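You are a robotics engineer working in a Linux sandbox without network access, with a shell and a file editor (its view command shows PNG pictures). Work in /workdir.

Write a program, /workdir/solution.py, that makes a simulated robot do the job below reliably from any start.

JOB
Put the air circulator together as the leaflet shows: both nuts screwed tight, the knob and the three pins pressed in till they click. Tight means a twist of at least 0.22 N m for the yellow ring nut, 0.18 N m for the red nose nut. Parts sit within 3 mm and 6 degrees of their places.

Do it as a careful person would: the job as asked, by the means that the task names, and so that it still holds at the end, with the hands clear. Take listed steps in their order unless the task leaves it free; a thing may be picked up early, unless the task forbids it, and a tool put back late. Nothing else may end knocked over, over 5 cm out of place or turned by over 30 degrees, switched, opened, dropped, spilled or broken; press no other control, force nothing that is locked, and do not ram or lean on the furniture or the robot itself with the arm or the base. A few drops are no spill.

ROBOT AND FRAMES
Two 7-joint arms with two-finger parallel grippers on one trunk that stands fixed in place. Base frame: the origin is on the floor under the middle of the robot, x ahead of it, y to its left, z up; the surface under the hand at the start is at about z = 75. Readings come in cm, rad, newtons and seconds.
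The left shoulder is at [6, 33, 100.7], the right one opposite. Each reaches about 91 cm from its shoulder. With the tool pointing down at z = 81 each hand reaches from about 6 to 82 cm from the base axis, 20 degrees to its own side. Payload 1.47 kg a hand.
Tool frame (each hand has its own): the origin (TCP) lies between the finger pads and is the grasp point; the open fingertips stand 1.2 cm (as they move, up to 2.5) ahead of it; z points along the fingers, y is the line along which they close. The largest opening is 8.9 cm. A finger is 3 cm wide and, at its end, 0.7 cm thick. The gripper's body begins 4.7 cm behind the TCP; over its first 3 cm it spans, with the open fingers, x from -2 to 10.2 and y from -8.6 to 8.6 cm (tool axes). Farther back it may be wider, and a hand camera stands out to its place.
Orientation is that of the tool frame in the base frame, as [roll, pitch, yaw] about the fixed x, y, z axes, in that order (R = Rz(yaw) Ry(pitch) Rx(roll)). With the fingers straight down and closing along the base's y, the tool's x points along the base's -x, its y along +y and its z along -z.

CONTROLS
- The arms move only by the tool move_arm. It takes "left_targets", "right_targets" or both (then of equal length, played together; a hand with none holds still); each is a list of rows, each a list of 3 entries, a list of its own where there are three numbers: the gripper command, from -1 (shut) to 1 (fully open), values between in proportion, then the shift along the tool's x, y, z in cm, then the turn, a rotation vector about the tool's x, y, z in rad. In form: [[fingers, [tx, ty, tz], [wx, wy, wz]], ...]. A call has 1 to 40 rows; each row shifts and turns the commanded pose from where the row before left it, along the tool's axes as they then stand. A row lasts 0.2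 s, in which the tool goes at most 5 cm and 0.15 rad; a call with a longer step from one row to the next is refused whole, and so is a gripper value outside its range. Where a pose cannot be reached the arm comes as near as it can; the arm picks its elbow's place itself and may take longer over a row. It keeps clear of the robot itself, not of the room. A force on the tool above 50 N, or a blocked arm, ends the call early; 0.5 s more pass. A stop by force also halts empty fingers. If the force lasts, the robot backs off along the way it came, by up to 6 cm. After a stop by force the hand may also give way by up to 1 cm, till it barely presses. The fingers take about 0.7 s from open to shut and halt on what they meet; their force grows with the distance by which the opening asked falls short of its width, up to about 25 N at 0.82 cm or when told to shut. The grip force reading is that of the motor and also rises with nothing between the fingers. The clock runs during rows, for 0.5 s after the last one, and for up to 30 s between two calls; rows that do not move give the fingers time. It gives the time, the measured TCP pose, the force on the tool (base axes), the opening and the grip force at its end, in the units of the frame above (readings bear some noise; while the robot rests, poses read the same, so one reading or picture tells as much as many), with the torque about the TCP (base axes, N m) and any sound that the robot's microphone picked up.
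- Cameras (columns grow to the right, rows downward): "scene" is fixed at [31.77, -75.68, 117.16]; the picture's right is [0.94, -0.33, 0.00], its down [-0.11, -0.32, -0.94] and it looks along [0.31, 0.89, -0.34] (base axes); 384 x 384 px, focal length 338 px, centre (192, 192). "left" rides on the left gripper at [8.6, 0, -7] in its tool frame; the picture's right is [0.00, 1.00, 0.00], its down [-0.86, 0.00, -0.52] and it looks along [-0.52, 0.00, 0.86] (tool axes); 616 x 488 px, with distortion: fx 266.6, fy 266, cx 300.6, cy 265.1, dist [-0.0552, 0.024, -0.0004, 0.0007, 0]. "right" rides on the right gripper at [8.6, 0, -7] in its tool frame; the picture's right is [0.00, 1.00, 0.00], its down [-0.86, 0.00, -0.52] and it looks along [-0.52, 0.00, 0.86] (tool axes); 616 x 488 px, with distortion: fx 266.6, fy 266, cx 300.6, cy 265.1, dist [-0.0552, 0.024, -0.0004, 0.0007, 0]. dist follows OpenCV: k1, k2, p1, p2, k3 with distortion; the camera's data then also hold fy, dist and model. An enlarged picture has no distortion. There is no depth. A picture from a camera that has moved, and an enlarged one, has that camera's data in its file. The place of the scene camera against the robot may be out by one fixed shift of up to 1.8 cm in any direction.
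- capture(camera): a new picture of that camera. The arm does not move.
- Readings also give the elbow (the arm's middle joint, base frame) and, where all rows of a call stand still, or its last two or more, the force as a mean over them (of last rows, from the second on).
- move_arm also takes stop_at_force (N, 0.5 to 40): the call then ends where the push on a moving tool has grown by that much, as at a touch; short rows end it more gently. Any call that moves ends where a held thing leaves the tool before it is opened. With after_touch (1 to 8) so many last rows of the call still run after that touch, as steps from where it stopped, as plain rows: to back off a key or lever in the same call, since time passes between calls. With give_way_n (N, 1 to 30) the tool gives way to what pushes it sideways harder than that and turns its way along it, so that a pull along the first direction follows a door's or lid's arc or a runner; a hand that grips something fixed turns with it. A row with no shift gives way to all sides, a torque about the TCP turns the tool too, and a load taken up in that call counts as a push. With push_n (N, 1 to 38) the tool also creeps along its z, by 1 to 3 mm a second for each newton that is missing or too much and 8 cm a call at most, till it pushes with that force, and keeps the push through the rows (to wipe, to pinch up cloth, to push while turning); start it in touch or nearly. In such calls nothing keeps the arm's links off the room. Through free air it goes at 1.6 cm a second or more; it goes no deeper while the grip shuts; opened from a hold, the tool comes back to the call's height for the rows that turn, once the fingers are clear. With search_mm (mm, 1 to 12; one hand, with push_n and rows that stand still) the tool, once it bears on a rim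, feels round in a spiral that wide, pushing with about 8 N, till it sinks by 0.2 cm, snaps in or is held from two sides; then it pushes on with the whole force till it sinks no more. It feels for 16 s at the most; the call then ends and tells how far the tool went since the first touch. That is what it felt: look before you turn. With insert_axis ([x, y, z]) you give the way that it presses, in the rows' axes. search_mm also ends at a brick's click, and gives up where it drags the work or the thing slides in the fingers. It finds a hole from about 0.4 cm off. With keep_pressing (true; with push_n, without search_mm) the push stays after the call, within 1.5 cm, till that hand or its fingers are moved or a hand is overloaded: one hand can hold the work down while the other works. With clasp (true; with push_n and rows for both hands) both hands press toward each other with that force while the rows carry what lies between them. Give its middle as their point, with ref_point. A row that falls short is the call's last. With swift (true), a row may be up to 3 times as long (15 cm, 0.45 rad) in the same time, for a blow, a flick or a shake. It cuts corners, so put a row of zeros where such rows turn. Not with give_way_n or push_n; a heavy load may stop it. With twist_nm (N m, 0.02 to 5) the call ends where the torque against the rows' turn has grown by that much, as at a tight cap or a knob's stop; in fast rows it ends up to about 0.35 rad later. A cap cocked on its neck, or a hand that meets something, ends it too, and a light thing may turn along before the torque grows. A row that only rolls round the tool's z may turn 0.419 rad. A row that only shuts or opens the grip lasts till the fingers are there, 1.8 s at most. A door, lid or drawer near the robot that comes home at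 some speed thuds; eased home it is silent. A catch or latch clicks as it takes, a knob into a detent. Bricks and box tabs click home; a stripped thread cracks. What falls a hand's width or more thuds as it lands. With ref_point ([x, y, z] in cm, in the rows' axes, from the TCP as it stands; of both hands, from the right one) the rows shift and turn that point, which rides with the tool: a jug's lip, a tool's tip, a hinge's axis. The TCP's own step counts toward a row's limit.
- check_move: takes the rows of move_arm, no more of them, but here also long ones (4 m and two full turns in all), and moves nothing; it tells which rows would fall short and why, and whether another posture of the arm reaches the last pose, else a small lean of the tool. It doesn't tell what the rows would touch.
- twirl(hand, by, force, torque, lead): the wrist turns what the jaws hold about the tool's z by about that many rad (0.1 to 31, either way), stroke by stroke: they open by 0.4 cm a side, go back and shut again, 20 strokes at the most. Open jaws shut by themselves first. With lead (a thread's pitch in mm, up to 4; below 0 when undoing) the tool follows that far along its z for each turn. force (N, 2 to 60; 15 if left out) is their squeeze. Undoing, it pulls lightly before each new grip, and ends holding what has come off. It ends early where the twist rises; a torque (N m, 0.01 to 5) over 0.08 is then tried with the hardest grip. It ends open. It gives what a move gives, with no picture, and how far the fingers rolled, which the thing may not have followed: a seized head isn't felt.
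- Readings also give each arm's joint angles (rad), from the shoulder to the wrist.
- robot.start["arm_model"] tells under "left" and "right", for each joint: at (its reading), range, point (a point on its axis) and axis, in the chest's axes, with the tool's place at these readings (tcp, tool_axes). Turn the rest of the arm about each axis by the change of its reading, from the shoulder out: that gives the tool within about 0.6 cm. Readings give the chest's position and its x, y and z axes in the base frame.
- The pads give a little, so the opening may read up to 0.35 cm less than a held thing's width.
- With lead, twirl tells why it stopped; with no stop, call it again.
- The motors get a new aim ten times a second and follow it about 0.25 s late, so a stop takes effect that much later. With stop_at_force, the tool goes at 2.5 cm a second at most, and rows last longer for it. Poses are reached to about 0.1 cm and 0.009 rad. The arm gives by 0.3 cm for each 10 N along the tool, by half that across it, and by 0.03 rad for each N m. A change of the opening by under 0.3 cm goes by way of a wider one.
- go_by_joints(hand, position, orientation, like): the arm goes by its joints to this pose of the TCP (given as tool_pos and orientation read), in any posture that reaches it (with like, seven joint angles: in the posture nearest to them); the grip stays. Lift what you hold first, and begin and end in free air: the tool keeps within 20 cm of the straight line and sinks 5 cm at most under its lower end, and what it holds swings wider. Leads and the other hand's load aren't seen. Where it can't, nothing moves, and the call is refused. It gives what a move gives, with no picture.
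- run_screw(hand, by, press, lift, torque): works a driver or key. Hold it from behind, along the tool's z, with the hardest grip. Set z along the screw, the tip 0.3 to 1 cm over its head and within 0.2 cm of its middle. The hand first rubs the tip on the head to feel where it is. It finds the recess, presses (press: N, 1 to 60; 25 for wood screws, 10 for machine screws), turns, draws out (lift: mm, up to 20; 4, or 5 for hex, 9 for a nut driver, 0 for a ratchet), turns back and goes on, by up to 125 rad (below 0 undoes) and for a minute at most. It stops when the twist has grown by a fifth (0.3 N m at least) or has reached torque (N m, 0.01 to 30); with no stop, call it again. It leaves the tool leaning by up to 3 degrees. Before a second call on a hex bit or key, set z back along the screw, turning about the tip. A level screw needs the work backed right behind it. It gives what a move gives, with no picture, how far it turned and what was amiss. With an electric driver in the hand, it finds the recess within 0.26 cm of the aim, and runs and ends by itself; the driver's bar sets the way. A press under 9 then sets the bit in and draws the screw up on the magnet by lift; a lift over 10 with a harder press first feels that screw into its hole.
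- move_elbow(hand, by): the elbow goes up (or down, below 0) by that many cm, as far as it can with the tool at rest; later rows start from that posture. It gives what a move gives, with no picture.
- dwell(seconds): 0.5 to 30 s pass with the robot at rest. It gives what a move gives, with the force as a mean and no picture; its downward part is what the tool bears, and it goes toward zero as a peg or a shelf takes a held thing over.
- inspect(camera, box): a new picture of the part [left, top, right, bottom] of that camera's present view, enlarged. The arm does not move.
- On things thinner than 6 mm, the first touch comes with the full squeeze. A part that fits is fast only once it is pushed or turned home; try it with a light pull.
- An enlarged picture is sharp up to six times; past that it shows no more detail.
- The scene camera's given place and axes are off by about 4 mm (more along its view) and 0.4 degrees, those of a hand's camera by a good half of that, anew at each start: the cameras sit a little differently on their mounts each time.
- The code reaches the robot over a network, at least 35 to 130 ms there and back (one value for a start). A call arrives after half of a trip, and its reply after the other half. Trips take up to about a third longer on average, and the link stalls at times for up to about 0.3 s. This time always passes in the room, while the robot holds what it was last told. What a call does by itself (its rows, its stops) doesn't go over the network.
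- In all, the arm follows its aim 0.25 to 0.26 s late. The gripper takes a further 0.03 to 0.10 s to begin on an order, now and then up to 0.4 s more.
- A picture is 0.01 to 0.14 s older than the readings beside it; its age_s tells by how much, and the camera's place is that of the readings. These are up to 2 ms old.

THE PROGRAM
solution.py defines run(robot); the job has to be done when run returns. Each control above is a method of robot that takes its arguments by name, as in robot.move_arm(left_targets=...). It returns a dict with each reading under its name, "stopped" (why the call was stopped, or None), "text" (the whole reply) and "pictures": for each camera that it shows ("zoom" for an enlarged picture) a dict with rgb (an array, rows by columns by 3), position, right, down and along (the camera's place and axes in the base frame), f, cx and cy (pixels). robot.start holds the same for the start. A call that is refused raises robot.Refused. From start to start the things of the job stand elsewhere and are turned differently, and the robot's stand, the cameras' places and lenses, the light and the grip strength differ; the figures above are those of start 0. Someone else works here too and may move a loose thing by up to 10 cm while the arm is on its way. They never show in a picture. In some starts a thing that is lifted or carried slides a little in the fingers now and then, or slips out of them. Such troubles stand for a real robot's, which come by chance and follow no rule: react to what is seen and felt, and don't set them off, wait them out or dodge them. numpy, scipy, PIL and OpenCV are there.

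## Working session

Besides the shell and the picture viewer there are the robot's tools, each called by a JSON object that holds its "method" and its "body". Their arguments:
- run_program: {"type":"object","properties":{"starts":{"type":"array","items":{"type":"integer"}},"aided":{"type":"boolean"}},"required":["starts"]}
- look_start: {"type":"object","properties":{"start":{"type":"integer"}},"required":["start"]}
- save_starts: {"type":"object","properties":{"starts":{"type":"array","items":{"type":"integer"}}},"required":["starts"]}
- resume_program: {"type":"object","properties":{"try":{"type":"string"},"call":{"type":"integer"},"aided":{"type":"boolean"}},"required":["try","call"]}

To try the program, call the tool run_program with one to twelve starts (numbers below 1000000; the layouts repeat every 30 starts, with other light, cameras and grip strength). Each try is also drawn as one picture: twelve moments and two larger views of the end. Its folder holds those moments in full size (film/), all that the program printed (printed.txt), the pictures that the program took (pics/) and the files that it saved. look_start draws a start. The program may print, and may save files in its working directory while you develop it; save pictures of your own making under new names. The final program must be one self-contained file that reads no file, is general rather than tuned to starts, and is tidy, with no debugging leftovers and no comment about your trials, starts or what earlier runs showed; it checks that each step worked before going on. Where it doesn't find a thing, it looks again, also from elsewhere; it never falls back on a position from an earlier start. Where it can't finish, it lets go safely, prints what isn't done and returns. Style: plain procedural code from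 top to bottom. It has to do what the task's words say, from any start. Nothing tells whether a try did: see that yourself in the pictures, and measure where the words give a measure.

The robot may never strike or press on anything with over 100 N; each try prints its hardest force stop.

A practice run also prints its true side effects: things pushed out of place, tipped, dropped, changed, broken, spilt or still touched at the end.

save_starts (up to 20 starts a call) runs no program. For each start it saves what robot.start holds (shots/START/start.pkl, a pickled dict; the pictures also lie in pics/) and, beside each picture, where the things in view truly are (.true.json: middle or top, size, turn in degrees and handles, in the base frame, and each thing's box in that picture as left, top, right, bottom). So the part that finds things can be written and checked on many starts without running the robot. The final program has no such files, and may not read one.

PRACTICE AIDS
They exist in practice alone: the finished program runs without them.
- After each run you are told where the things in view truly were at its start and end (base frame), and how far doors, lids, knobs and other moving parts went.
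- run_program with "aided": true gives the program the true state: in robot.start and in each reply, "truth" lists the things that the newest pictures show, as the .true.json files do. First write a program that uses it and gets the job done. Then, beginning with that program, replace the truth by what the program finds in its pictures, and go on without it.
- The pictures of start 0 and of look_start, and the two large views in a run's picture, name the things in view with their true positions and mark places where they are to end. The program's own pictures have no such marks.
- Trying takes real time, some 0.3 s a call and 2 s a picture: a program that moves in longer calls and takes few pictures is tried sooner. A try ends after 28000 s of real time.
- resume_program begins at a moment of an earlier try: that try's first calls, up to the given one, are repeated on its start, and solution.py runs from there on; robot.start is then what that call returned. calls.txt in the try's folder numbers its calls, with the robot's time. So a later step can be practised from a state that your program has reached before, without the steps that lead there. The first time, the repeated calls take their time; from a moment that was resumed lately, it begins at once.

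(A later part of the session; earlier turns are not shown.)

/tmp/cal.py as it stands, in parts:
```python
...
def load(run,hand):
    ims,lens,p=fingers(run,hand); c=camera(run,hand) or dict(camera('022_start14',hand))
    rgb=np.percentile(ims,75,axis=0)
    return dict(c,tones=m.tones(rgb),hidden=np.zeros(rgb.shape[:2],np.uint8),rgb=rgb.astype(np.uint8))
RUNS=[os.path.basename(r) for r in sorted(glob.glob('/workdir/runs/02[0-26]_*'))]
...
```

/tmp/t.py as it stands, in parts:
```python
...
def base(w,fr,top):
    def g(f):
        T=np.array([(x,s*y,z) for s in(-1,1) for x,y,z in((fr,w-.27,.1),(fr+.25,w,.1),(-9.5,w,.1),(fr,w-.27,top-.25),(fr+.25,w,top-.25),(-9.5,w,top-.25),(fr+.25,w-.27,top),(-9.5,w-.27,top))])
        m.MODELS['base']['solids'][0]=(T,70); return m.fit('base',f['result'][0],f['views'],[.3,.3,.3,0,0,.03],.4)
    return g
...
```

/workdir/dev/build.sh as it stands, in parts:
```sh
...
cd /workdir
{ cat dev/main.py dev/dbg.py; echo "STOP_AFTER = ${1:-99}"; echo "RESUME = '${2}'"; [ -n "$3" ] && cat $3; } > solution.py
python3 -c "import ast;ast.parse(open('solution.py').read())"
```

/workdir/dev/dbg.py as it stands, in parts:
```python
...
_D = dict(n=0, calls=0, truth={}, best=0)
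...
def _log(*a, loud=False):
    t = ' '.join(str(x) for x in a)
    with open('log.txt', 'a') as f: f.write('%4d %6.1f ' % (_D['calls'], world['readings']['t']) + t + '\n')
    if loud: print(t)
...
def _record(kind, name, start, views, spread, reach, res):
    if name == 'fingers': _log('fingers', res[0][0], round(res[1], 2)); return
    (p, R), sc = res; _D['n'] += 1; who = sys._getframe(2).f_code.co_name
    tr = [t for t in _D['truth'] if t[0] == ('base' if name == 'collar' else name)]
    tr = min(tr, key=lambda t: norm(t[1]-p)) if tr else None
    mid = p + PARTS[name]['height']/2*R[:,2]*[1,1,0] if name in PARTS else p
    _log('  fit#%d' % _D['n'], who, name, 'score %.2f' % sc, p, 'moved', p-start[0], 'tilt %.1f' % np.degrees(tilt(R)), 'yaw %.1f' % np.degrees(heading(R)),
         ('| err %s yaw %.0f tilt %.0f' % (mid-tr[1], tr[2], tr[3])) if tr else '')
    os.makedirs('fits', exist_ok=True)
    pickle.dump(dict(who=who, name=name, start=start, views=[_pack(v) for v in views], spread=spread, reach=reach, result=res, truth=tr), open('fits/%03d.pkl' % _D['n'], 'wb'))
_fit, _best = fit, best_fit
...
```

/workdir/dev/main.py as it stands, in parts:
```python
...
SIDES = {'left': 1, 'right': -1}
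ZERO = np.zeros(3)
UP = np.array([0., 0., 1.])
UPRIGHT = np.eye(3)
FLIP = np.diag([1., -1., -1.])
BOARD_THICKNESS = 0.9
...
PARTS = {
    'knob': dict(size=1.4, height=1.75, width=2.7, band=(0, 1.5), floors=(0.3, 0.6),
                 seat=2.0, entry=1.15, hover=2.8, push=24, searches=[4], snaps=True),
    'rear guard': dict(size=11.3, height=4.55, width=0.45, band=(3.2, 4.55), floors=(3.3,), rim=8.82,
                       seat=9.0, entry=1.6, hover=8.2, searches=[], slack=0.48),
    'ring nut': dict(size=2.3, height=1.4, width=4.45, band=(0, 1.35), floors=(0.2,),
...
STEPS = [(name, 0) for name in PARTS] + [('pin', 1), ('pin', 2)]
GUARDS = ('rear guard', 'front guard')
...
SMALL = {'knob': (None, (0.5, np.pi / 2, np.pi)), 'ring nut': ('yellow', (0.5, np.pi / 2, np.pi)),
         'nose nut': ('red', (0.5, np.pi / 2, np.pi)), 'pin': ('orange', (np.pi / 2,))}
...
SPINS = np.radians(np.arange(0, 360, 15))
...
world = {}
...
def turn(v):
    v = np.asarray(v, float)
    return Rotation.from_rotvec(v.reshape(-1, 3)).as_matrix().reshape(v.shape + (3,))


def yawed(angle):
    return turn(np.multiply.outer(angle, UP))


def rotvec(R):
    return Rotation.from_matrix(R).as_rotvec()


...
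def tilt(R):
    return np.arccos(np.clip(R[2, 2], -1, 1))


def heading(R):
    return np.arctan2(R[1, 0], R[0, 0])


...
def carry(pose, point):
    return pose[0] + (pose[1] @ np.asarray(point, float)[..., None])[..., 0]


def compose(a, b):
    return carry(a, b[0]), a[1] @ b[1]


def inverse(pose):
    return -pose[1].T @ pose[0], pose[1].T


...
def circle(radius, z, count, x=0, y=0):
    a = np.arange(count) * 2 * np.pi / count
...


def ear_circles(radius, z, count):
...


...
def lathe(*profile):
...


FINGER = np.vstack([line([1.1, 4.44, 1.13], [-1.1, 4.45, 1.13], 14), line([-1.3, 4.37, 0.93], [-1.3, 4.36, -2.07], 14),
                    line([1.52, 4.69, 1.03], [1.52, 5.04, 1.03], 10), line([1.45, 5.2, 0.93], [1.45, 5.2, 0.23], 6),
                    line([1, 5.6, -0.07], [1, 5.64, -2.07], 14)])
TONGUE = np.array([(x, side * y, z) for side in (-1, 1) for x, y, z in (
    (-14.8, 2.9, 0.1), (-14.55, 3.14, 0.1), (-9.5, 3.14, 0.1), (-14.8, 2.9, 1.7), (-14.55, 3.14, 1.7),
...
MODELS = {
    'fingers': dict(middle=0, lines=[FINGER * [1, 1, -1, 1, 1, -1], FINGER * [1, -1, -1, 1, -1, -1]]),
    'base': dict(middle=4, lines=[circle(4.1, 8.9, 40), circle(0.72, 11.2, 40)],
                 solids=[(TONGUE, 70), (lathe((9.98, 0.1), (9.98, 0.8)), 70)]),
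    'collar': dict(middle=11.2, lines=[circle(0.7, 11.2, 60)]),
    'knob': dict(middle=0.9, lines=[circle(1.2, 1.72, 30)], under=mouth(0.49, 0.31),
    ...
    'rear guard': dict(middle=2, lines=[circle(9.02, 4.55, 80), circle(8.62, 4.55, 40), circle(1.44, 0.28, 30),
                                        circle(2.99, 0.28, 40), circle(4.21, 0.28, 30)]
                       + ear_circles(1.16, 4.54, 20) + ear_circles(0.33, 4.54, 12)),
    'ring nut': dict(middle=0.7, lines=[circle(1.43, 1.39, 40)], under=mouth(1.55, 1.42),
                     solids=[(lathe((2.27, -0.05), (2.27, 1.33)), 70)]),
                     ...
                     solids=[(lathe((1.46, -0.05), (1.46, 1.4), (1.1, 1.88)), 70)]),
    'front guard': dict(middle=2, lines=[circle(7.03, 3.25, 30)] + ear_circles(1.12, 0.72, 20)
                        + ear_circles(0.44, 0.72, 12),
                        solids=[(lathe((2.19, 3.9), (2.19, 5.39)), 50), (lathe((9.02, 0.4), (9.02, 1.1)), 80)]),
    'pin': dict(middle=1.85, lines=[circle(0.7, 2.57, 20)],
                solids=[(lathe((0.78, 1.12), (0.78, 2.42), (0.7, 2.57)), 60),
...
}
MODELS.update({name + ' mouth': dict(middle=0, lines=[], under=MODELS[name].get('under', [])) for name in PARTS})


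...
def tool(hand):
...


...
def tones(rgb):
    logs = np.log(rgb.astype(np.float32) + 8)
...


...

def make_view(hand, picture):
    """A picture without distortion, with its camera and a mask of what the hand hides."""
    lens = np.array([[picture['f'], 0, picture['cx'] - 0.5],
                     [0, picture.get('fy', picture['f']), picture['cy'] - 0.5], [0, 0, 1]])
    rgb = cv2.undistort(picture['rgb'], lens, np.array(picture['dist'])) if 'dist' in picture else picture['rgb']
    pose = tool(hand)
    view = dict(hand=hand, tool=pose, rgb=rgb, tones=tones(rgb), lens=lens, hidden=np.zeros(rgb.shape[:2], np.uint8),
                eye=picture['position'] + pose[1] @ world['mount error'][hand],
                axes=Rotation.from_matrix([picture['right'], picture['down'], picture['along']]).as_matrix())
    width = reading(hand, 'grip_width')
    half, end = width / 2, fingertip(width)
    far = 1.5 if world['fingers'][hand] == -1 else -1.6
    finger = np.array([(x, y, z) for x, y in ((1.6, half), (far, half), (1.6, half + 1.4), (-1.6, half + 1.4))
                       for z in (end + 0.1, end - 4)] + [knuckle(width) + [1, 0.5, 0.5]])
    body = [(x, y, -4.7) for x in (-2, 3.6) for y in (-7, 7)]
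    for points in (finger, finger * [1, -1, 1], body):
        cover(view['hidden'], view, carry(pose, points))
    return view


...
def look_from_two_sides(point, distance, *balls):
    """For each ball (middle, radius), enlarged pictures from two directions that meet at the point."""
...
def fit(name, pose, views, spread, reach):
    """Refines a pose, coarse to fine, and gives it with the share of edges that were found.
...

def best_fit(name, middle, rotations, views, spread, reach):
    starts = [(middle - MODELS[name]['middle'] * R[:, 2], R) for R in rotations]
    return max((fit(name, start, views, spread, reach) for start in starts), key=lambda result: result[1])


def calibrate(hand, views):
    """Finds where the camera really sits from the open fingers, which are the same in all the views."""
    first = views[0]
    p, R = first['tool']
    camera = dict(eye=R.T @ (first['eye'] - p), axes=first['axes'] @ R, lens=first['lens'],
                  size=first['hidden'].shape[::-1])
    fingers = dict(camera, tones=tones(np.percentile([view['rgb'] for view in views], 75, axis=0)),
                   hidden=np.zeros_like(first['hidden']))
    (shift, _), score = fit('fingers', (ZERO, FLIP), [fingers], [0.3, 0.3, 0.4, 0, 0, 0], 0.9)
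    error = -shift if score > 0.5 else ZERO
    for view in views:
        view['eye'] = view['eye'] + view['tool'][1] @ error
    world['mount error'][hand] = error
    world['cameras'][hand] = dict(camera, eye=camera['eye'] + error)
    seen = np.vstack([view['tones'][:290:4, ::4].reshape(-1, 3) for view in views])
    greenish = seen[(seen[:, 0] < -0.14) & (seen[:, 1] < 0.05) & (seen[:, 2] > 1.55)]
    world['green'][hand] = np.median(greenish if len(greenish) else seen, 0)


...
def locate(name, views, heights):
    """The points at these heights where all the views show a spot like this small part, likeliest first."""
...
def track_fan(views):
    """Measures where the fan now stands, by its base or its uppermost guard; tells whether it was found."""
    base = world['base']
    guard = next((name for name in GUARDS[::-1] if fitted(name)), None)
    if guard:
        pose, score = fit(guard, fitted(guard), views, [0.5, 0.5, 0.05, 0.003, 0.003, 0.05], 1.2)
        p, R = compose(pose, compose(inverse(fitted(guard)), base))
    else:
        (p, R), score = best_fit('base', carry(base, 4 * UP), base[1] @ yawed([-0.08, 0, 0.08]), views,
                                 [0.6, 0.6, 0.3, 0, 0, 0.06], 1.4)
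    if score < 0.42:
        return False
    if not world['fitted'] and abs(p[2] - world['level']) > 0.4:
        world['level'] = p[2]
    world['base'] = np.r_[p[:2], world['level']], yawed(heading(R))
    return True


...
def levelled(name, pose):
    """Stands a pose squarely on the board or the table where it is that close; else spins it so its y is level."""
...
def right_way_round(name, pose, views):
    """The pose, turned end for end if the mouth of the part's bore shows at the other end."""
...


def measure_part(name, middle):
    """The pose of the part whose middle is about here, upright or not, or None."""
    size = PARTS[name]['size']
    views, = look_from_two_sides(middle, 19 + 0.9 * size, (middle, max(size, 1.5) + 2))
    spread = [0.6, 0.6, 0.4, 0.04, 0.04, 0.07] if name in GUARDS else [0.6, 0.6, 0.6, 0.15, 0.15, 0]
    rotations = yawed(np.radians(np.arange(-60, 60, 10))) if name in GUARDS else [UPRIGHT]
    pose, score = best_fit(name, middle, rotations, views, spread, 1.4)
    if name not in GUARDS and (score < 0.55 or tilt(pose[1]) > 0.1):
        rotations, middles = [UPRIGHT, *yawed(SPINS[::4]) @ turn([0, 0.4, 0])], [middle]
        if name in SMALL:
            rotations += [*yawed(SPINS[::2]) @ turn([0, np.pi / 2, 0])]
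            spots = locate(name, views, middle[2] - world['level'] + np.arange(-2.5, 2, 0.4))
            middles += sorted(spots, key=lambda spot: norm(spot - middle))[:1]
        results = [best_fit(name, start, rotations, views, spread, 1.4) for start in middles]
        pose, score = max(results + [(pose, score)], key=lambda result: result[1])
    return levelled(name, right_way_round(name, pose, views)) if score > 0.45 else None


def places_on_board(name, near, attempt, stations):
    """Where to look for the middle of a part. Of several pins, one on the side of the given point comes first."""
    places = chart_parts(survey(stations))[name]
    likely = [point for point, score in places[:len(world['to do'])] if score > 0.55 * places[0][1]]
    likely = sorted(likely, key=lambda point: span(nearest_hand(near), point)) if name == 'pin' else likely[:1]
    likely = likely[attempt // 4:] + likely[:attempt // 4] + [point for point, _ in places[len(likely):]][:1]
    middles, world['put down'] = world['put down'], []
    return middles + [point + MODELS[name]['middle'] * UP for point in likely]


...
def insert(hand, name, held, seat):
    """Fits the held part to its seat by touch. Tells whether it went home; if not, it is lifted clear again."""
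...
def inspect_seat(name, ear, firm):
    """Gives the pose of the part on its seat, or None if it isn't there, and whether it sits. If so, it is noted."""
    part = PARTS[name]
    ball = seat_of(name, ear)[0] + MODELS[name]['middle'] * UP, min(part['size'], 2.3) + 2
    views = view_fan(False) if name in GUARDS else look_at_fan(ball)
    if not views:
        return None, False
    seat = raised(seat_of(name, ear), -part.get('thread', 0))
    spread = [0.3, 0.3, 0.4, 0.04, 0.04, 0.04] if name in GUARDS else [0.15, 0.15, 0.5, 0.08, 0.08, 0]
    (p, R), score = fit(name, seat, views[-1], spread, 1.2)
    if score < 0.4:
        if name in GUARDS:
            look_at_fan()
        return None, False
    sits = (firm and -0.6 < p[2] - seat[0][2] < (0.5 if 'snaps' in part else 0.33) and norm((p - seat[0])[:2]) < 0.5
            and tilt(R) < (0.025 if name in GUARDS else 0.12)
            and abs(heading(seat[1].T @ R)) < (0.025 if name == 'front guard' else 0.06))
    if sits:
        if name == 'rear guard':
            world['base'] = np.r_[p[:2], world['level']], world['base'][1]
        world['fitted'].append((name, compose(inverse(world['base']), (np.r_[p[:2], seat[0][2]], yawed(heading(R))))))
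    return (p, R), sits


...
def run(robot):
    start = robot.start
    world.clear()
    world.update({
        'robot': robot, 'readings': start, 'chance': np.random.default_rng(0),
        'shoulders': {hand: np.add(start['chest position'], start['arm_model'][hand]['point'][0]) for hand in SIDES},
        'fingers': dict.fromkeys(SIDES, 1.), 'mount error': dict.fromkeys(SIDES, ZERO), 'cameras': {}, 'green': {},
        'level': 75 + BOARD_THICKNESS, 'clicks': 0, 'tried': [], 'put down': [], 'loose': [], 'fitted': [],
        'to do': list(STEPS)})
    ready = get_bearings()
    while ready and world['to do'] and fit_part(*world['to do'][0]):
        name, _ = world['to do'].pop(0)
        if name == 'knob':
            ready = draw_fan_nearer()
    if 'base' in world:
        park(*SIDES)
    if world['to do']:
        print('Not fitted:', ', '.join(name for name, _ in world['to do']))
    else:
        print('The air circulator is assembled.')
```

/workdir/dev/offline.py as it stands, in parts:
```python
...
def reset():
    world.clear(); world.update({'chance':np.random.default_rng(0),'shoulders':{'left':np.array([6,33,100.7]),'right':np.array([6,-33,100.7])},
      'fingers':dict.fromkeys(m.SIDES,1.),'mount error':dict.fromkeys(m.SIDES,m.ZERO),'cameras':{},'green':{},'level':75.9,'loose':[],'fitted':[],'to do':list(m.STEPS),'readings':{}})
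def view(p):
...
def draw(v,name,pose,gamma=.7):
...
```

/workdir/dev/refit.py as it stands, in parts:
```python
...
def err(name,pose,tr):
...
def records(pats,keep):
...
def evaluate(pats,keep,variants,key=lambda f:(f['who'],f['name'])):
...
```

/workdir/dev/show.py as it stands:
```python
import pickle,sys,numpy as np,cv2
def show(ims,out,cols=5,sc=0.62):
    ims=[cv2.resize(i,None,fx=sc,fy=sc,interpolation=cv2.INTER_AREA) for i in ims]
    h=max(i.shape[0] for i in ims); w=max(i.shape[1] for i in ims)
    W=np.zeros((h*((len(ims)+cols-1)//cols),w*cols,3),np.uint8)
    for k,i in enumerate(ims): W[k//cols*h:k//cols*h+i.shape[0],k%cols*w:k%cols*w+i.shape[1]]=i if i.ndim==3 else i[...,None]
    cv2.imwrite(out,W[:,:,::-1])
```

```bash
cd /workdir && cat > /tmp/cal2.py <<'E'
import sys; sys.path.insert(0,'/tmp')
from cal import *
ims=[]
for run,hand in [('022_start4','left'),('026_start17','left'),('026_start15','left'),('026_start14','left')]:
    v=load(run,hand)
    rs=[m.fit('fingers',(np.array(s),m.FLIP),[v],[.25,.25,.35,0,0,0],.6) for s in itertools.product((-.3,.3),(-.2,.2),(-.6,0,.6))]
    b=max(rs,key=lambda r:r[1]); print(run,b[0][0],b[1],sorted(round(r[1],2) for r in rs))
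    v2=dict(v,rgb=cv2.resize(v['rgb'],None,fx=2.5,fy=2.5,interpolation=cv2.INTER_CUBIC),lens=np.array([[2.5,0,.75],[0,2.5,.75],[0,0,1]])@v['lens']); v2['hidden']=np.zeros(v2['rgb'].shape[:2],np.uint8)
    ims.append(draw(v2,'fingers',b[0],.6)[int(300*2.5):int(440*2.5)])
cv2.imwrite('/tmp/a.png',np.vstack(ims)[...,::-1])
E
python3 /tmp/cal2.py
```

```text
022_start4 [ 0.15  0.08 -0.05] 0.7846024076952536 [0.52, 0.77, 0.77, 0.77, 0.77, 0.77, 0.78, 0.78, 0.78, 0.78, 0.78, 0.78]
026_start17 [ 0.04 -0.03 -0.34] 0.7745680533127688 [0.47, 0.47, 0.47, 0.48, 0.48, 0.77, 0.77, 0.77, 0.77, 0.77, 0.77, 0.77]
026_start15 [ 0.24  0.07 -0.86] 0.8767506833809254 [0.35, 0.36, 0.41, 0.41, 0.44, 0.44, 0.49, 0.52, 0.52, 0.52, 0.87, 0.88]
026_start14 [ 0.35 -0.15 -0.76] 0.9505745382340143 [0.24, 0.33, 0.43, 0.43, 0.45, 0.51, 0.51, 0.95, 0.95, 0.95, 0.95, 0.95]
```

View /tmp/a.png

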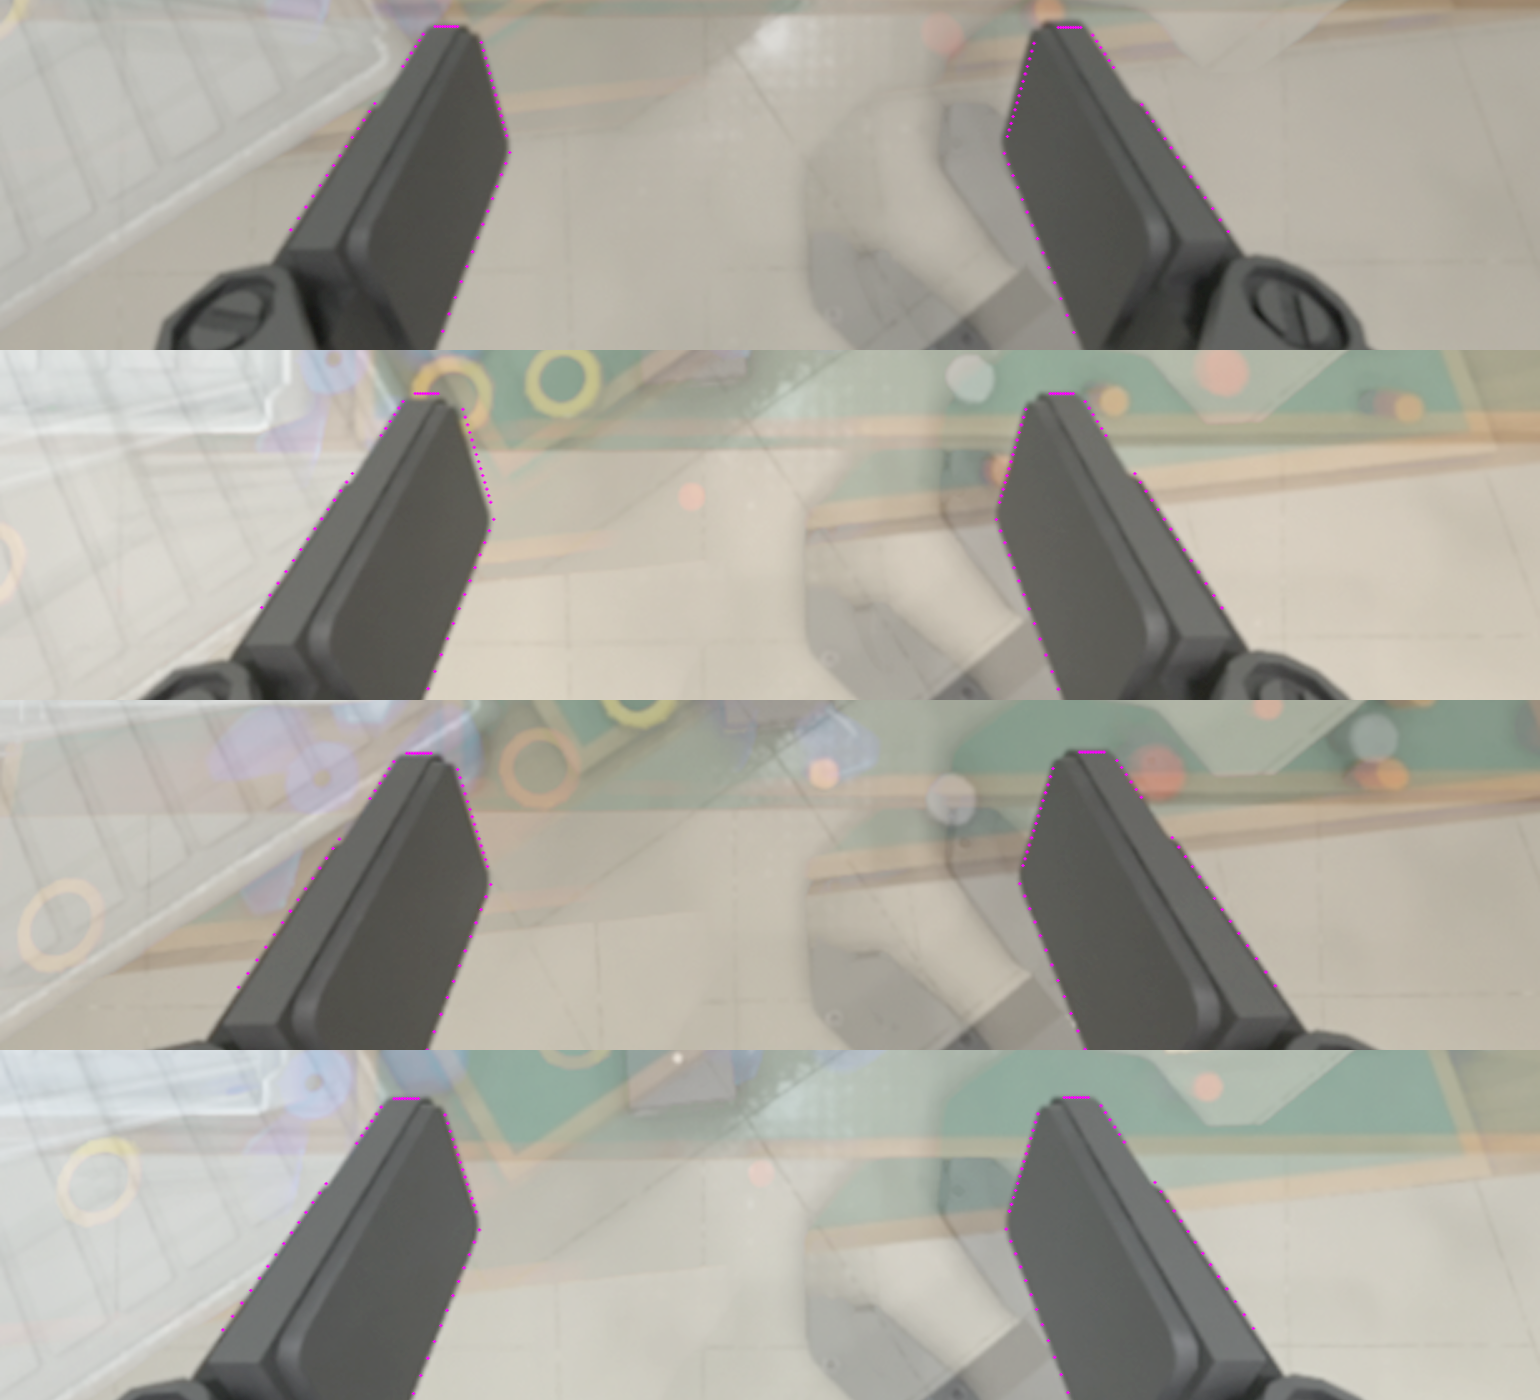

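```bash
cd /workdir && python3 - <<'E'
s=open('dev/main.py').read()
def rep(a,b,n=1):
    global s
    assert s.count(a)==n,(a,s.count(a))
    s=s.replace(a,b)
rep("""TONGUE = np.array(""","""TO_CAMERA = turn([0, -0.547, 0]) @ FLIP
TONGUE = np.array(""")
rep("""    'fingers': dict(middle=0, lines=[FINGER * [1, 1, -1, 1, 1, -1], FINGER * [1, -1, -1, 1, -1, -1]]),
""","""    'fingers': dict(middle=0, lines=[FINGER * [1, side, 1, 1, side, 1] @ block_diag(TO_CAMERA, TO_CAMERA)
                                     for side in (-1, 1)]),
""")
rep('''def make_view(hand, picture):
''','''def remount(view):
    """Moves the camera of the view from its given place to where it really sits on the hand."""
    error = compose(compose(view['tool'], world['mount error'][view['hand']]), inverse(view['tool']))
    view.update(eye=carry(error, view['eye']), axes=view['axes'] @ error[1].T)


def make_view(hand, picture):
''')
rep("""                eye=picture['position'] + pose[1] @ world['mount error'][hand],
                axes=Rotation.from_matrix([picture['right'], picture['down'], picture['along']]).as_matrix())
""","""                eye=np.array(picture['position']),
                axes=Rotation.from_matrix([picture['right'], picture['down'], picture['along']]).as_matrix())
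    remount(view)
""")
old=s[s.index("def best_fit("):s.index("    seen = np.vstack([view['tones'][:290:4")]
new='''def best_fit(name, middles, rotations, views, spread, reach):
    starts = [(middle - MODELS[name]['middle'] * R[:, 2], R) for middle in middles for R in rotations]
    return max((fit(name, start, views, spread, reach) for start in starts), key=lambda result: result[1])


def camera_of(view):
    """The camera of the view in the frame of the tool."""
    return dict(eye=carry(inverse(view['tool']), view['eye']), axes=view['axes'] @ view['tool'][1], lens=view['lens'],
                size=view['hidden'].shape[::-1])


def calibrate(hand, views):
    """Finds where the camera really sits from the open fingers, which are the same in all the views."""
    fingers = dict(camera_of(views[0]), tones=tones(np.percentile([view['rgb'] for view in views], 75, axis=0)),
                   hidden=np.zeros_like(views[0]['hidden']))
    shifts = np.mgrid[-0.3:0.4:0.3, -0.3:0.4:0.3, -0.7:0.8:0.7].reshape(3, -1).T @ TO_CAMERA.T
    (shift, R), score = best_fit('fingers', shifts, [TO_CAMERA], [fingers], [0.25, 0.25, 0.4, 0, 0, 0.008], 0.6)
    if score > 0.5:
        world['mount error'][hand] = inverse((shift, R @ TO_CAMERA.T))
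    for view in views:
        remount(view)
    world['cameras'][hand] = camera_of(views[0])
'''
s=s.replace(old,new)
rep("'mount error': dict.fromkeys(SIDES, ZERO), 'cameras': {}, 'green': {},\n        'level': 75 + BOARD_THICKNESS, 'clicks': 0, 'tried': [], 'put down': [], 'loose': [], 'fitted': [],\n        'to do': list(STEPS)})",
    "'mount error': dict.fromkeys(SIDES, (ZERO, UPRIGHT)), 'cameras': {},\n        'green': {}, 'level': 75 + BOARD_THICKNESS, 'clicks': 0, 'tried': [], 'put down': [], 'loose': [], 'fitted': [],\n        'to do': list(STEPS)})")
rep("best_fit('base', carry(base, 4 * UP), base[1]","best_fit('base', [carry(base, 4 * UP)], base[1]")
rep("pose, score = best_fit(name, middle, rotations, views, spread, 1.4)","pose, score = best_fit(name, [middle], rotations, views, spread, 1.4)")
rep("""        results = [best_fit(name, start, rotations, views, spread, 1.4) for start in middles]
        pose, score = max(results + [(pose, score)], key=lambda result: result[1])
""","""        pose, score = best_fit(name, middles, rotations, views, spread, 1.4)
""")
open('dev/main.py','w').write(s)
E
cat > /tmp/cal3.py <<'E'
import sys; sys.path.insert(0,'/tmp')
from cal import *
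print(m.TO_CAMERA[:,2])
shifts = np.mgrid[-0.3:0.4:0.3, -0.3:0.4:0.3, -0.7:0.8:0.7].reshape(3, -1).T @ m.TO_CAMERA.T
out={}
for run in RUNS:
    o=run
    for hand in m.SIDES:
        v=load(run,hand)
        rs=[m.fit('fingers',(s,m.TO_CAMERA),[v],[.25,.25,.4,0,0,.008],.6) for s in shifts]
        b=max(rs,key=lambda r:r[1]); n=sum(np.linalg.norm(r[0][0]-b[0][0])<.08 for r in rs)
        R=b[0][1]@m.TO_CAMERA.T; out[run,hand]=m.inverse((b[0][0],R))
        o+=' | %s %.2f roll %+.2f n%d'%(b[0][0]@m.TO_CAMERA,b[1],np.degrees(m.rotvec(R)@m.TO_CAMERA[:,2]),n)
    print(o)
pickle.dump(out,open('/tmp/cal.pkl','wb'))
E
python3 /tmp/cal3.py
```

```text
[ 0.52  0.   -0.85]
020_start0 | [-0.19 -0.18  0.35] 0.95 roll -0.06 n16 | [-0.08 -0.19 -0.16] 0.96 roll -0.01 n23
020_start13 | [-0.04 -0.2   0.51] 0.96 roll -0.02 n16 | [-0.01  0.03 -0.02] 0.96 roll -0.19 n24
020_start16 | [-0.13 -0.02  0.14] 0.96 roll -0.23 n20 | [-0.1  -0.04 -0.32] 0.95 roll +0.06 n23
020_start7 | [-0.11 -0.21 -0.16] 0.96 roll +0.02 n24 | [-0.19  0.25  0.11] 0.95 roll -0.04 n20
021_start1 | [ 0.22 -0.25  0.37] 0.95 roll +0.11 n15 | [ 0.17  0.08 -0.36] 0.96 roll -0.09 n21
021_start12 | [ 0.04 -0.08  0.17] 0.96 roll -0.02 n21 | [ 0.23 -0.17 -0.09] 0.96 roll -0.16 n19
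021_start16 | [-0.15 -0.    0.15] 0.96 roll -0.16 n23 | [-0.15 -0.03 -0.35] 0.95 roll +0.11 n23
021_start6 | [-0.19  0.    0.28] 0.92 roll +0.01 n18 | [0.38 0.17 0.26] 0.95 roll +0.10 n12
022_start11 | [-0.21  0.13  0.5 ] 0.96 roll +0.12 n15 | [-0.18  0.    0.15] 0.96 roll -0.02 n20
022_start14 | [-0.09  0.15  0.83] 0.95 roll +0.03 n12 | [-0.23  0.17  0.21] 0.95 roll +0.34 n22
022_start18 | [-0.01  0.21 -0.05] 0.95 roll +0.06 n23 | [-0.11  0.01  0.42] 0.95 roll +0.11 n19
022_start2 | [-0.19  0.02  0.17] 0.96 roll +0.07 n22 | [ 0.06  0.17 -0.53] 0.95 roll -0.00 n21
022_start3 | [ 0.15 -0.05 -0.1 ] 0.96 roll +0.03 n20 | [-0.2   0.   -0.03] 0.95 roll -0.06 n22
022_start4 | [ 0.14 -0.05  0.05] 0.94 roll +0.52 n20 | [-0.02  0.19  0.09] 0.96 roll +0.09 n19
022_start8 | [ 0.06 -0.03  0.13] 0.97 roll +0.00 n25 | [-0.04  0.14  0.25] 0.96 roll -0.22 n18
022_start9 | [-0.19 -0.02  0.12] 0.94 roll -0.01 n23 | [0.08 0.11 0.12] 0.96 roll -0.17 n22
026_start10 | [0.01 0.09 0.37] 0.96 roll -0.12 n18 | [-0.3  -0.05  0.02] 0.95 roll -0.15 n21
026_start14 | [-0.09  0.15  0.83] 0.95 roll +0.02 n12 | [-0.23  0.17  0.21] 0.95 roll +0.34 n21
026_start15 | [-0.24 -0.06  0.86] 0.95 roll +0.35 n9 | [ 0.06 -0.   -0.02] 0.95 roll +0.21 n22
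026_start17 | [-0.18  0.06  0.37] 0.92 roll +0.51 n15 | [ 0.01  0.03 -0.02] 0.95 roll -0.07 n24
026_start19 | [ 0.03  0.15 -0.03] 0.95 roll -0.00 n25 | [ 0.07 -0.15 -0.08] 0.95 roll -0.14 n25
026_start5 | [ 0.1   0.19 -0.32] 0.96 roll +0.39 n25 | [ 0.12 -0.19 -0.38] 0.96 roll +0.25 n22
026_start9 | [-0.22 -0.05  0.04] 0.94 roll -0.18 n22 | [0.15 0.11 0.13] 0.96 roll -0.18 n20
```

```bash
cd /workdir && cat > /tmp/cal4.py <<'E'
import sys; sys.path.insert(0,'/tmp')
from cal import *
from refit import *
C=pickle.load(open('/tmp/cal.pkl','rb'))
for run in ['022_start4','026_start17','026_start5']:
    w=pickle.load(open(sorted(glob.glob(f'/workdir/runs/{run}/world_*.pkl'))[0],'rb'))
    def old(f): return m.fit(f['name'],f['result'][0],f['views'],f['spread'],.5)
    def new(f):
        vs=[]
        for v in f['views']:
            v=dict(v,eye=v['eye']-v['tool'][1]@w['mount error'][v['hand']]); world['mount error']={v['hand']:C[run,v['hand']]}; m.remount(v); vs.append(v)
        return m.fit(f['name'],f['result'][0],vs,f['spread'],.5)
    evaluate([run],lambda f:f['name'] in m.PARTS and f['who'] in('measure_part','inspect_seat','track_fan') and f['views'][0]['hand']=='left',dict(old=old,new=new),key=lambda f:(run,))
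E
python3 /tmp/cal4.py
```

```text
022_start4 new                           n24 xy 0.097 (max 0.17) mean +0.06 -0.01 z -0.10±0.12 t 0.9 | score 0.71 min 0.54
022_start4 old                           n24 xy 0.158 (max 0.38) mean +0.07 +0.05 z -0.06±0.13 t 0.9 | score 0.66 min 0.40
026_start17 new                          n19 xy 0.086 (max 0.18) mean +0.01 -0.02 z +0.04±0.09 t 0.8 | score 0.73 min 0.59
026_start17 old                          n19 xy 0.127 (max 0.23) mean +0.03 +0.01 z +0.06±0.11 t 1.2 | score 0.72 min 0.57
026_start5 new                           n18 xy 0.126 (max 0.24) mean -0.01 +0.04 z +0.06±0.08 t 0.9 | score 0.75 min 0.63
026_start5 old                           n18 xy 0.123 (max 0.24) mean -0.01 +0.05 z +0.07±0.08 t 1.0 | score 0.75 min 0.63
```

```bash
cd /workdir && python3 - <<'E'
s=open('dev/main.py').read()
def rep(a,b,n=1):
    global s
    assert s.count(a)==n,(a,s.count(a))
    s=s.replace(a,b)
rep("""TO_CAMERA = turn(""","""REAR_EARS = ear_circles(1.16, 4.54, 20) + ear_circles(0.33, 4.54, 12)
FRONT_EARS = ear_circles(1.12, 0.72, 20) + ear_circles(0.44, 0.72, 12)
TO_CAMERA = turn(""")
rep("""circle(2.99, 0.28, 40), circle(4.21, 0.28, 30)]
                       + ear_circles(1.16, 4.54, 20) + ear_circles(0.33, 4.54, 12)),
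""","""circle(2.99, 0.28, 40), circle(4.21, 0.28, 30), *REAR_EARS]),
    'rear guard ears': dict(middle=2, lines=REAR_EARS),
""")
rep("""lines=[circle(7.03, 3.25, 30)] + ear_circles(1.12, 0.72, 20)
                        + ear_circles(0.44, 0.72, 12),
                        solids=[(lathe((2.19, 3.9), (2.19, 5.39)), 50), (lathe((9.02, 0.4), (9.02, 1.1)), 80)]),
""","""lines=[circle(7.03, 3.25, 30), *FRONT_EARS],
                        solids=[(lathe((2.19, 3.9), (2.19, 5.39)), 50), (lathe((9.02, 0.4), (9.02, 1.1)), 80)]),
    'front guard ears': dict(middle=2, lines=FRONT_EARS),
""")
rep("""for name in PARTS})
""","""for name in SMALL})
""")
old=s[s.index("def measure_part("):s.index("def places_on_board(")]
new='''def fit_guard(name, middle, views):
    """Fits the round body of a guard, then spins it till its ears are found too; gives the pose and the worse score."""
    pose, _ = best_fit(name, [middle], yawed(SPINS[:8]), views, [0.6, 0.6, 0.4, 0.04, 0.04, 0.02], 1.4)
    pose, ears = best_fit(name + ' ears', [carry(pose, MODELS[name]['middle'] * UP)], pose[1] @ yawed(SPINS / 3), views,
                          [0.05, 0.05, 0.05, 0, 0, 0.04], 0.7)
    pose, score = fit(name, pose, views, [0.3, 0.3, 0.3, 0.03, 0.03, 0.02], 0.5)
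    return pose, min(score, ears)


def fit_round_part(name, middle, views):
    """Fits a part as standing upright and, where that doesn't suit the pictures, in any other way it may lie."""
    spread = [0.6, 0.6, 0.6, 0.15, 0.15, 0]
    pose, score = best_fit(name, [middle], [UPRIGHT], views, spread, 1.4)
    if score < 0.55 or tilt(pose[1]) > 0.1:
        rotations, middles = [UPRIGHT, *yawed(SPINS[::4]) @ turn([0, 0.4, 0])], [middle]
        if name in SMALL:
            rotations += [*yawed(SPINS[::2]) @ turn([0, np.pi / 2, 0])]
            spots = locate(name, views, middle[2] - world['level'] + np.arange(-2.5, 2, 0.4))
            middles += sorted(spots, key=lambda spot: norm(spot - middle))[:1]
        pose, score = best_fit(name, middles, rotations, views, spread, 1.4)
    return right_way_round(name, pose, views) if name in SMALL else pose, score


def measure_part(name, middle):
    """The pose of the part whose middle is about here, or None."""
    size = PARTS[name]['size']
    views, = look_from_two_sides(middle, 19 + 0.9 * size, (middle, max(size, 1.5) + 2))
    pose, score = (fit_guard if name in GUARDS else fit_round_part)(name, middle, views)
    return levelled(name, pose) if score > 0.45 else None


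'''
s=s.replace(old,new)
open('dev/main.py','w').write(s)
s=open('dev/dbg.py').read()
rep("""def best_fit(name, middle, rotations, views, spread, reach):
    _D['best'] = 1; res = _best(name, middle, rotations, views, spread, reach); _D['best'] = 0
    _record('best', name, (middle - MODELS""","""def best_fit(name, middles, rotations, views, spread, reach):
    _D['best'] = 1; res = _best(name, middles, rotations, views, spread, reach); _D['best'] = 0
    _record('best', name, (middles[0] - MODELS""")
rep("""    if name == 'fingers': _log('fingers', res[0][0], round(res[1], 2)); return
""","""    if name == 'fingers': _log('fingers', res[0][0], round(res[1], 2)); return
    if 'mouth' in name and res[1] < .3: return
""")
open('dev/dbg.py','w').write(s)
s=open('dev/offline.py').read()
rep("'mount error':dict.fromkeys(m.SIDES,m.ZERO)","'mount error':dict.fromkeys(m.SIDES,(m.ZERO,m.UPRIGHT))")
open('dev/offline.py','w').write(s)
E
cat > /tmp/g.py <<'E'
import sys; sys.path.insert(0,'/workdir/dev')
from refit import *
rng=np.random.default_rng(1)
out=collections.defaultdict(list)
for f in records(['022*','026*'],lambda f:f['name'] in m.GUARDS and f['who'] in('measure_part','inspect_seat')):
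    n=f['name']; t=time.time()
    if f['who']=='measure_part':
        pose,sc=m.fit_guard(n,f['start'][0]+2*m.UP+np.r_[rng.normal(size=2)*.3,0],f['views'])
    else: pose,sc=f['result']
    ears=m.fit(n+' ears',pose,f['views'],[.05,.05,.05,0,0,.005],.3)[1]
    dy=(np.degrees(m.heading(pose[1]))-f['truth'][2]+60)%120-60
    out[f['who'],n].append('%.2f/%.2f/%+.1f/%.2f'%(sc,ears,dy,np.linalg.norm(err(n,pose,f['truth'])[:2])))
    if f['who']=='measure_part': tt=time.time()-t
for k,v in out.items(): print(k,' '.join(v))
print(tt)
E
python3 /tmp/g.py
```

```text
('measure_part', 'rear guard') 0.85/0.85/+0.3/0.09 0.80/0.80/+0.1/0.05 0.81/0.81/+0.1/0.07 0.80/0.81/+0.0/0.24 0.76/0.77/+0.4/0.14 0.79/0.79/+0.3/0.05 0.72/0.73/+0.9/0.11 0.78/0.78/-0.0/0.10 0.83/0.83/+0.3/0.04 0.83/0.83/-0.5/0.11 0.82/0.82/-0.2/0.14 0.82/0.82/-0.6/0.13 0.82/0.83/-0.2/0.18 0.81/0.81/-0.3/0.03 0.83/0.83/+0.4/0.12 0.80/0.81/+0.5/0.16 0.82/0.82/-0.0/0.09 0.79/0.79/+0.4/0.16 0.84/0.84/-0.5/0.08
('inspect_seat', 'rear guard') 0.81/0.81/-0.1/0.11 0.82/0.82/+0.4/0.09 0.82/0.83/-0.1/0.13 0.81/0.81/-0.4/0.13 0.79/0.79/+0.6/0.12 0.82/0.84/+0.2/0.19 0.80/0.80/+0.2/0.06 0.58/0.08/+28.1/0.06 0.78/0.78/+0.4/0.15 0.78/0.78/+0.6/0.15 0.77/0.75/+0.1/0.06 0.82/0.83/+0.3/0.08 0.80/0.80/-0.6/0.03
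('measure_part', 'front guard') 0.75/0.75/-0.3/0.13 0.73/0.73/+0.2/0.10 0.73/0.73/-0.1/0.14 0.71/0.70/-0.1/0.12 0.73/0.73/+0.3/0.06 0.72/0.74/+0.1/0.01 0.76/0.76/-0.2/0.05 0.75/0.75/-0.1/0.08 0.74/0.74/+0.2/0.13 0.73/0.73/+0.3/0.02 0.73/0.73/-0.5/0.19 0.77/0.77/-0.0/0.08 0.75/0.75/-0.3/0.15
('inspect_seat', 'front guard') 0.75/0.72/+0.1/0.06 0.73/0.70/+0.4/0.07 0.71/0.67/+0.1/0.04 0.73/0.67/-0.2/0.14 0.70/0.64/-0.0/0.05 0.71/0.68/+0.5/0.05 0.75/0.72/-0.6/0.04 0.73/0.71/+0.5/0.06 0.73/0.69/+0.7/0.05 0.69/0.63/+0.3/0.10 0.72/0.68/+0.8/0.11 0.70/0.68/+0.4/0.01
6.600215435028076
```

```bash
cd /workdir && python3 - <<'E'
s=open('dev/main.py').read()
def rep(a,b,n=1):
    global s
    assert s.count(a)==n,(a,s.count(a))
    s=s.replace(a,b)
rep("""    pose, score = fit(name, pose, views, [0.3, 0.3, 0.3, 0.03, 0.03, 0.02], 0.5)
    return pose, min(score, ears)
""","""    R = min(pose[1] @ yawed(SPINS[::8]), key=lambda third: abs(heading(world['base'][1].T @ third)))
    pose, score = fit(name, (pose[0], R), views, [0.3, 0.3, 0.3, 0.03, 0.03, 0.02], 0.5)
    return pose, min(score, ears)
""")
rep("""    spread = [0.3, 0.3, 0.4, 0.04, 0.04, 0.04] if name in GUARDS else [0.15, 0.15, 0.5, 0.08, 0.08, 0]
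    (p, R), score = fit(name, seat, views[-1], spread, 1.2)
""","""    if name in GUARDS:
        (p, R), score = fit_guard(name, ball[0], views[-1])
    else:
        (p, R), score = fit(name, seat, views[-1], [0.15, 0.15, 0.5, 0.08, 0.08, 0], 1.2)
""")
open('dev/main.py','w').write(s)
E
dev/sm 026_start9 | grep -v mouth | cut -c1-190
```

```text
 149 428.4 plan nose nut R+22 grip [-0.1 -0.1 3.48] roll 0.6>0.1 stretch 28>59
 155 438.9 move_ r 19 [51.92 -14.71 89.89] F [1.2 1.9 1.3] w 0.0 STOP8: the held thing left the tool
 155 438.9 < insert False
 155 438.9 > set_down right nose nut [-1.16 -0. 3.3] [46.75 -1.75 75.9]
 157 443.3 < set_down None
 161 452.3 fit#36 tighten nose nut score 0.01 [61.67 15.73 90.75] tilt 0.1 yaw -0.6 | err [14.67 43.32 15.45] 86
 161 452.3 < tighten False
 167 459.4 fit#38 inspect_seat nose nut score 0.13 [61.6 15.65 89.63] tilt 2.5 yaw -0.6 | err [14.59 43.29 14.33] 86
 167 459.4 < inspect_seat (None, False)
 175 475.5 fit#39 measure_part nose nut score 0.35 [47.22 -27.58 76.52] tilt 5.3 yaw 0.1 | err [0.15 -0.03 1.22] 86
 175 475.5 fit#40 measure_part nose nut score 0.68 [47.79 -27.17 77.1] tilt 86.4 yaw -152.3 | err [-0.06 -0.01 1.8] 86
 175 475.5 fit#41 measure_part nose nut score 0.68 [47.79 -27.18 77.11] tilt 86.5 yaw -152.3 | err [-0.05 -0.01 1.81] 86
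 175 475.5 > move_aside nose nut [47.79 -27.17 77.1]
 175 475.5 plan nose nut R-45 grip [-1.81 1.04 1.4] roll 0.1>-0.6 stretch 26>51 lean 49>16 goal tilt 29
 177 493.9 fit#44 pick_up nose nut score 0.84 [47.78 -27.23 77.08] tilt 86.4 yaw -152.6 | err [-0.06 -0.06 1.78] 86
 180 498.6 > set_down right nose nut [-0.48 0. 2.44] [46.75 -1.75 77.02]
 182 503.0 fit#45 measure_in_hand nose nut score 0.93 [46.69 -1.68 79.91] tilt 28.0 yaw 179.9 | err [-0.16 -0.08 0.71] 29
 186 510.1 < set_down None
 186 510.1 < move_aside None
 191 522.9 fit#46 tighten nose nut score 0.05 [61.67 15.71 90.89] tilt 0.5 yaw -0.6 | err [14.47 17.4 14.99] 0
 191 522.9 < tighten False
 197 531.2 fit#48 inspect_seat nose nut score 0.18 [61.5 15.76 89.61] tilt 1.8 yaw -0.6 | err [14.33 17.46 13.71] 0
 197 531.2 < inspect_seat (None, False)
 239 744.2 ===== nose ok L+0 x3
 246 757.2 plan front guard R+22 grip [0.11 0.11 6.87] roll -0.5>0.1 stretch 44>60
 275 819.2 fit#63 measure_part pin score 0.88 [45.7 -18.31 76.22] tilt 0.5 yaw -0.0 | err [0.19 -0.1 0.32] 0
 291 850.6 move_ l 5 push=18 sear=4 [56.15 25.21 92.77] F [-0.2 0. 0.3] w 1.6 STOP5: SANK the left went: [-0.06, 0.07, -0.6] heard: snap
 299 864.0 fit#69 inspect_seat pin score 0.78 [56.69 24.32 88.91] tilt 2.6 yaw 0.0 | err [0.11 -0.13 0.31] 2
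 306 879.0 plan pin L+15 grip [0.39 -0.22 4.43] roll 0.1>0.3 stretch 54>57
 321 913.7 move_ l 5 push=18 sear=4 [72.18 15.75 93.15] F [-0.3 -1.2 -0.8] w 1.59 STOP5: SANK the left went: [0.1, -0.03, -0.58] heard: snap
 337 941.3 fit#77 measure_part pin score 0.89 [44.1 -25.24 76.19] tilt 0.9 yaw -0.0 | err [0.1 -0.12 0.29] 0
 345 954.7 move_ r 16 [54.65 2.82 98.23] F [0.8 1.3 0.5] w 0.0 STOP15: the held thing left the tool heard: thud
 345 954.7 < insert False
 345 954.7 > set_down right pin [0.92 0. 4.08] [46.25 -2.25 75.9]
 347 959.1 < set_down None
 355 973.9 fit#82 inspect_seat pin score 0.23 [56.68 7.12 88.] tilt 2.8 yaw -0.0 | err [0.13 -17.24 -0.6] 1
 355 973.9 < inspect_seat (None, False)
 362 988.6 fit#83 measure_part pin score 0.35 [52.39 -5.13 75.18] tilt 9.5 yaw -0.9 | err [0.24 0.02 -0.62] 90
 362 988.6 fit#84 measure_part pin score 0.71 [51.5 -6.03 77.03] tilt 92.8 yaw -150.1 | err [0.1 -0.1 1.23] 90
 362 988.6 fit#85 measure_part pin score 0.75 [51.49 -6.09 76.93] tilt 91.0 yaw -149.5 | err [0.1 -0.16 1.13] 90
 362 988.6 plan pin NONE
 362 988.6 > move_aside pin [51.49 -6.09 76.93]
 362 988.6 plan pin R+95 grip [-1.97 0. 1.58] roll 0.3>-0.6 stretch 45>43 lean 4>5 goal tilt 90
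 364 1004.9 fit#88 pick_up pin score 0.74 [51.52 -5.92 76.93] tilt 91.0 yaw -134.5 | err [0.13 0.01 1.13] 90
 369 1011.2 > set_down right pin [-1.84 0. 1.8] [46.25 -2.25 77.1]
 371 1014.1 fit#89 measure_in_hand pin score 0.75 [45.79 -2.39 79.77] tilt 88.4 yaw -178.7 | err [-0.11 -0.09 0.87] 85
 375 1021.2 < set_down None
 375 1021.2 < move_aside None
 383 1035.2 fit#91 inspect_seat pin score 0.36 [56.66 7.05 88.41] tilt 1.4 yaw 0.0 | err [0.07 -17.32 -0.19] 1
 383 1035.2 < inspect_seat (None, False)
 391 1052.2 fit#92 measure_part pin score 0.38 [48.71 -2.24 75.02] tilt 11.8 yaw -0.2 | err [0.74 -0.02 -0.78] 90
 391 1052.2 fit#93 measure_part pin score 0.74 [46.52 -2.33 76.92] tilt 92.9 yaw -158.8 | err [0.12 -0.12 1.12] 90
 391 1052.2 fit#94 measure_part pin score 0.74 [46.52 -2.33 76.91] tilt 92.8 yaw 150.8 | err [0.12 -0.11 1.11] 90
 391 1052.2 plan pin NONE
 391 1052.2 > move_aside pin [46.52 -2.33 76.91]
 391 1052.2 plan pin L+95 grip [-1.97 0. 1.58] roll 0.7>-0.3 stretch 47>45 lean 2>5 goal tilt 90
 394 1080.3 fit#97 pick_up pin score 0.72 [46.45 -2.2 76.91] tilt 92.8 yaw -179.5 | err [0.05 0.01 1.11] 90
 400 1087.4 > set_down left pin [-1.74 0. 1.83] [46.25 -2.25 77.1]
 402 1090.1 fit#98 measure_in_hand pin score 0.78 [46.01 -2.06 80.] tilt 90.7 yaw -29.2 | err [-0.07 0.02 0.9] 87
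 406 1097.0 < set_down None
 406 1097.0 < move_aside None
 412 1104.5 fit#100 inspect_seat pin score 0.35 [56.68 7.03 88.38] tilt 1.8 yaw 0.0 | err [0.09 -17.33 -0.22] 1
 412 1104.5 < inspect_seat (None, False)
 419 1119.8 fit#101 measure_part pin score 0.38 [47.67 -3.71 74.94] tilt 4.6 yaw 0.1 | err [0.37 -0.54 -0.86] 90
 419 1119.8 fit#102 measure_part pin score 0.73 [46.57 -2.3 76.7] tilt 90.6 yaw 162.2 | err [0.09 -0.01 0.9] 90
 419 1119.8 fit#103 measure_part pin score 0.74 [46.6 -2.33 76.75] tilt 90.9 yaw 156.1 | err [0.12 -0.05 0.95] 90
 419 1119.8 plan pin R-45 grip [-2.22 0. 3.05] roll 1.8>-2.5 stretch 50>44 lean 46>45 goal tilt 0
 421 1135.0 fit#106 pick_up pin score 0.71 [46.67 -2.23 76.75] tilt 90.8 yaw 134.8 | err [0.18 0.05 0.95] 90
 425 1145.2 move_ r 40 [52.57 0.33 88.93] F [-0.6 -0.4 0.1] w 0.01 STOP25: the held thing left the tool
 425 1145.2 < insert False
 425 1145.2 > set_down right pin [0.6 0. 3.82] [46.25 -2.25 75.9]
 427 1149.4 < set_down None
 436 1168.7 fit#108 inspect_seat pin score 0.33 [56.6 7.07 88.43] tilt 3.4 yaw 0.0 | err [2.37 2.37 12.73] 90
 436 1168.7 < inspect_seat (None, False)
 443 1182.3 fit#109 measure_part pin score 0.30 [53.59 4.28 75.07] tilt 2.6 yaw 0.0 | err [-0.65 -0.43 -0.63] 90
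 443 1182.3 fit#110 measure_part pin score 0.66 [55.26 5.43 76.64] tilt 90.5 yaw 18.3 | err [-0.07 -0.07 0.94] 90
 443 1182.3 fit#111 measure_part pin score 0.67 [55.26 5.41 76.64] tilt 90.6 yaw 31.3 | err [-0.06 -0.09 0.94] 90
 443 1182.3 plan pin L-45 grip [-2.22 0. 3.05] roll 1.2>-1.6 stretch 45>53 lean 46>45 goal tilt 0
 445 1195.1 fit#114 pick_up pin score 0.57 [55.33 5.41 76.64] tilt 90.6 yaw 37.9 | err [0. -0.09 0.94] 90
 450 1206.7 fit#115 measure_in_hand pin score 0.83 [56.92 7.49 91.67] tilt 0.8 yaw 60.1 | err [0.22 0.67 0.17] 1
 454 1213.3 move_ l 5 push=18 sear=4 [55.76 5.14 91.94] F [0.3 1.3 0.5] w 1.59 STOP5: SANK the left went: [0.13, 0.06, -1.14] heard: snap
 462 1226.1 ===== pin ok L-45 x7
```

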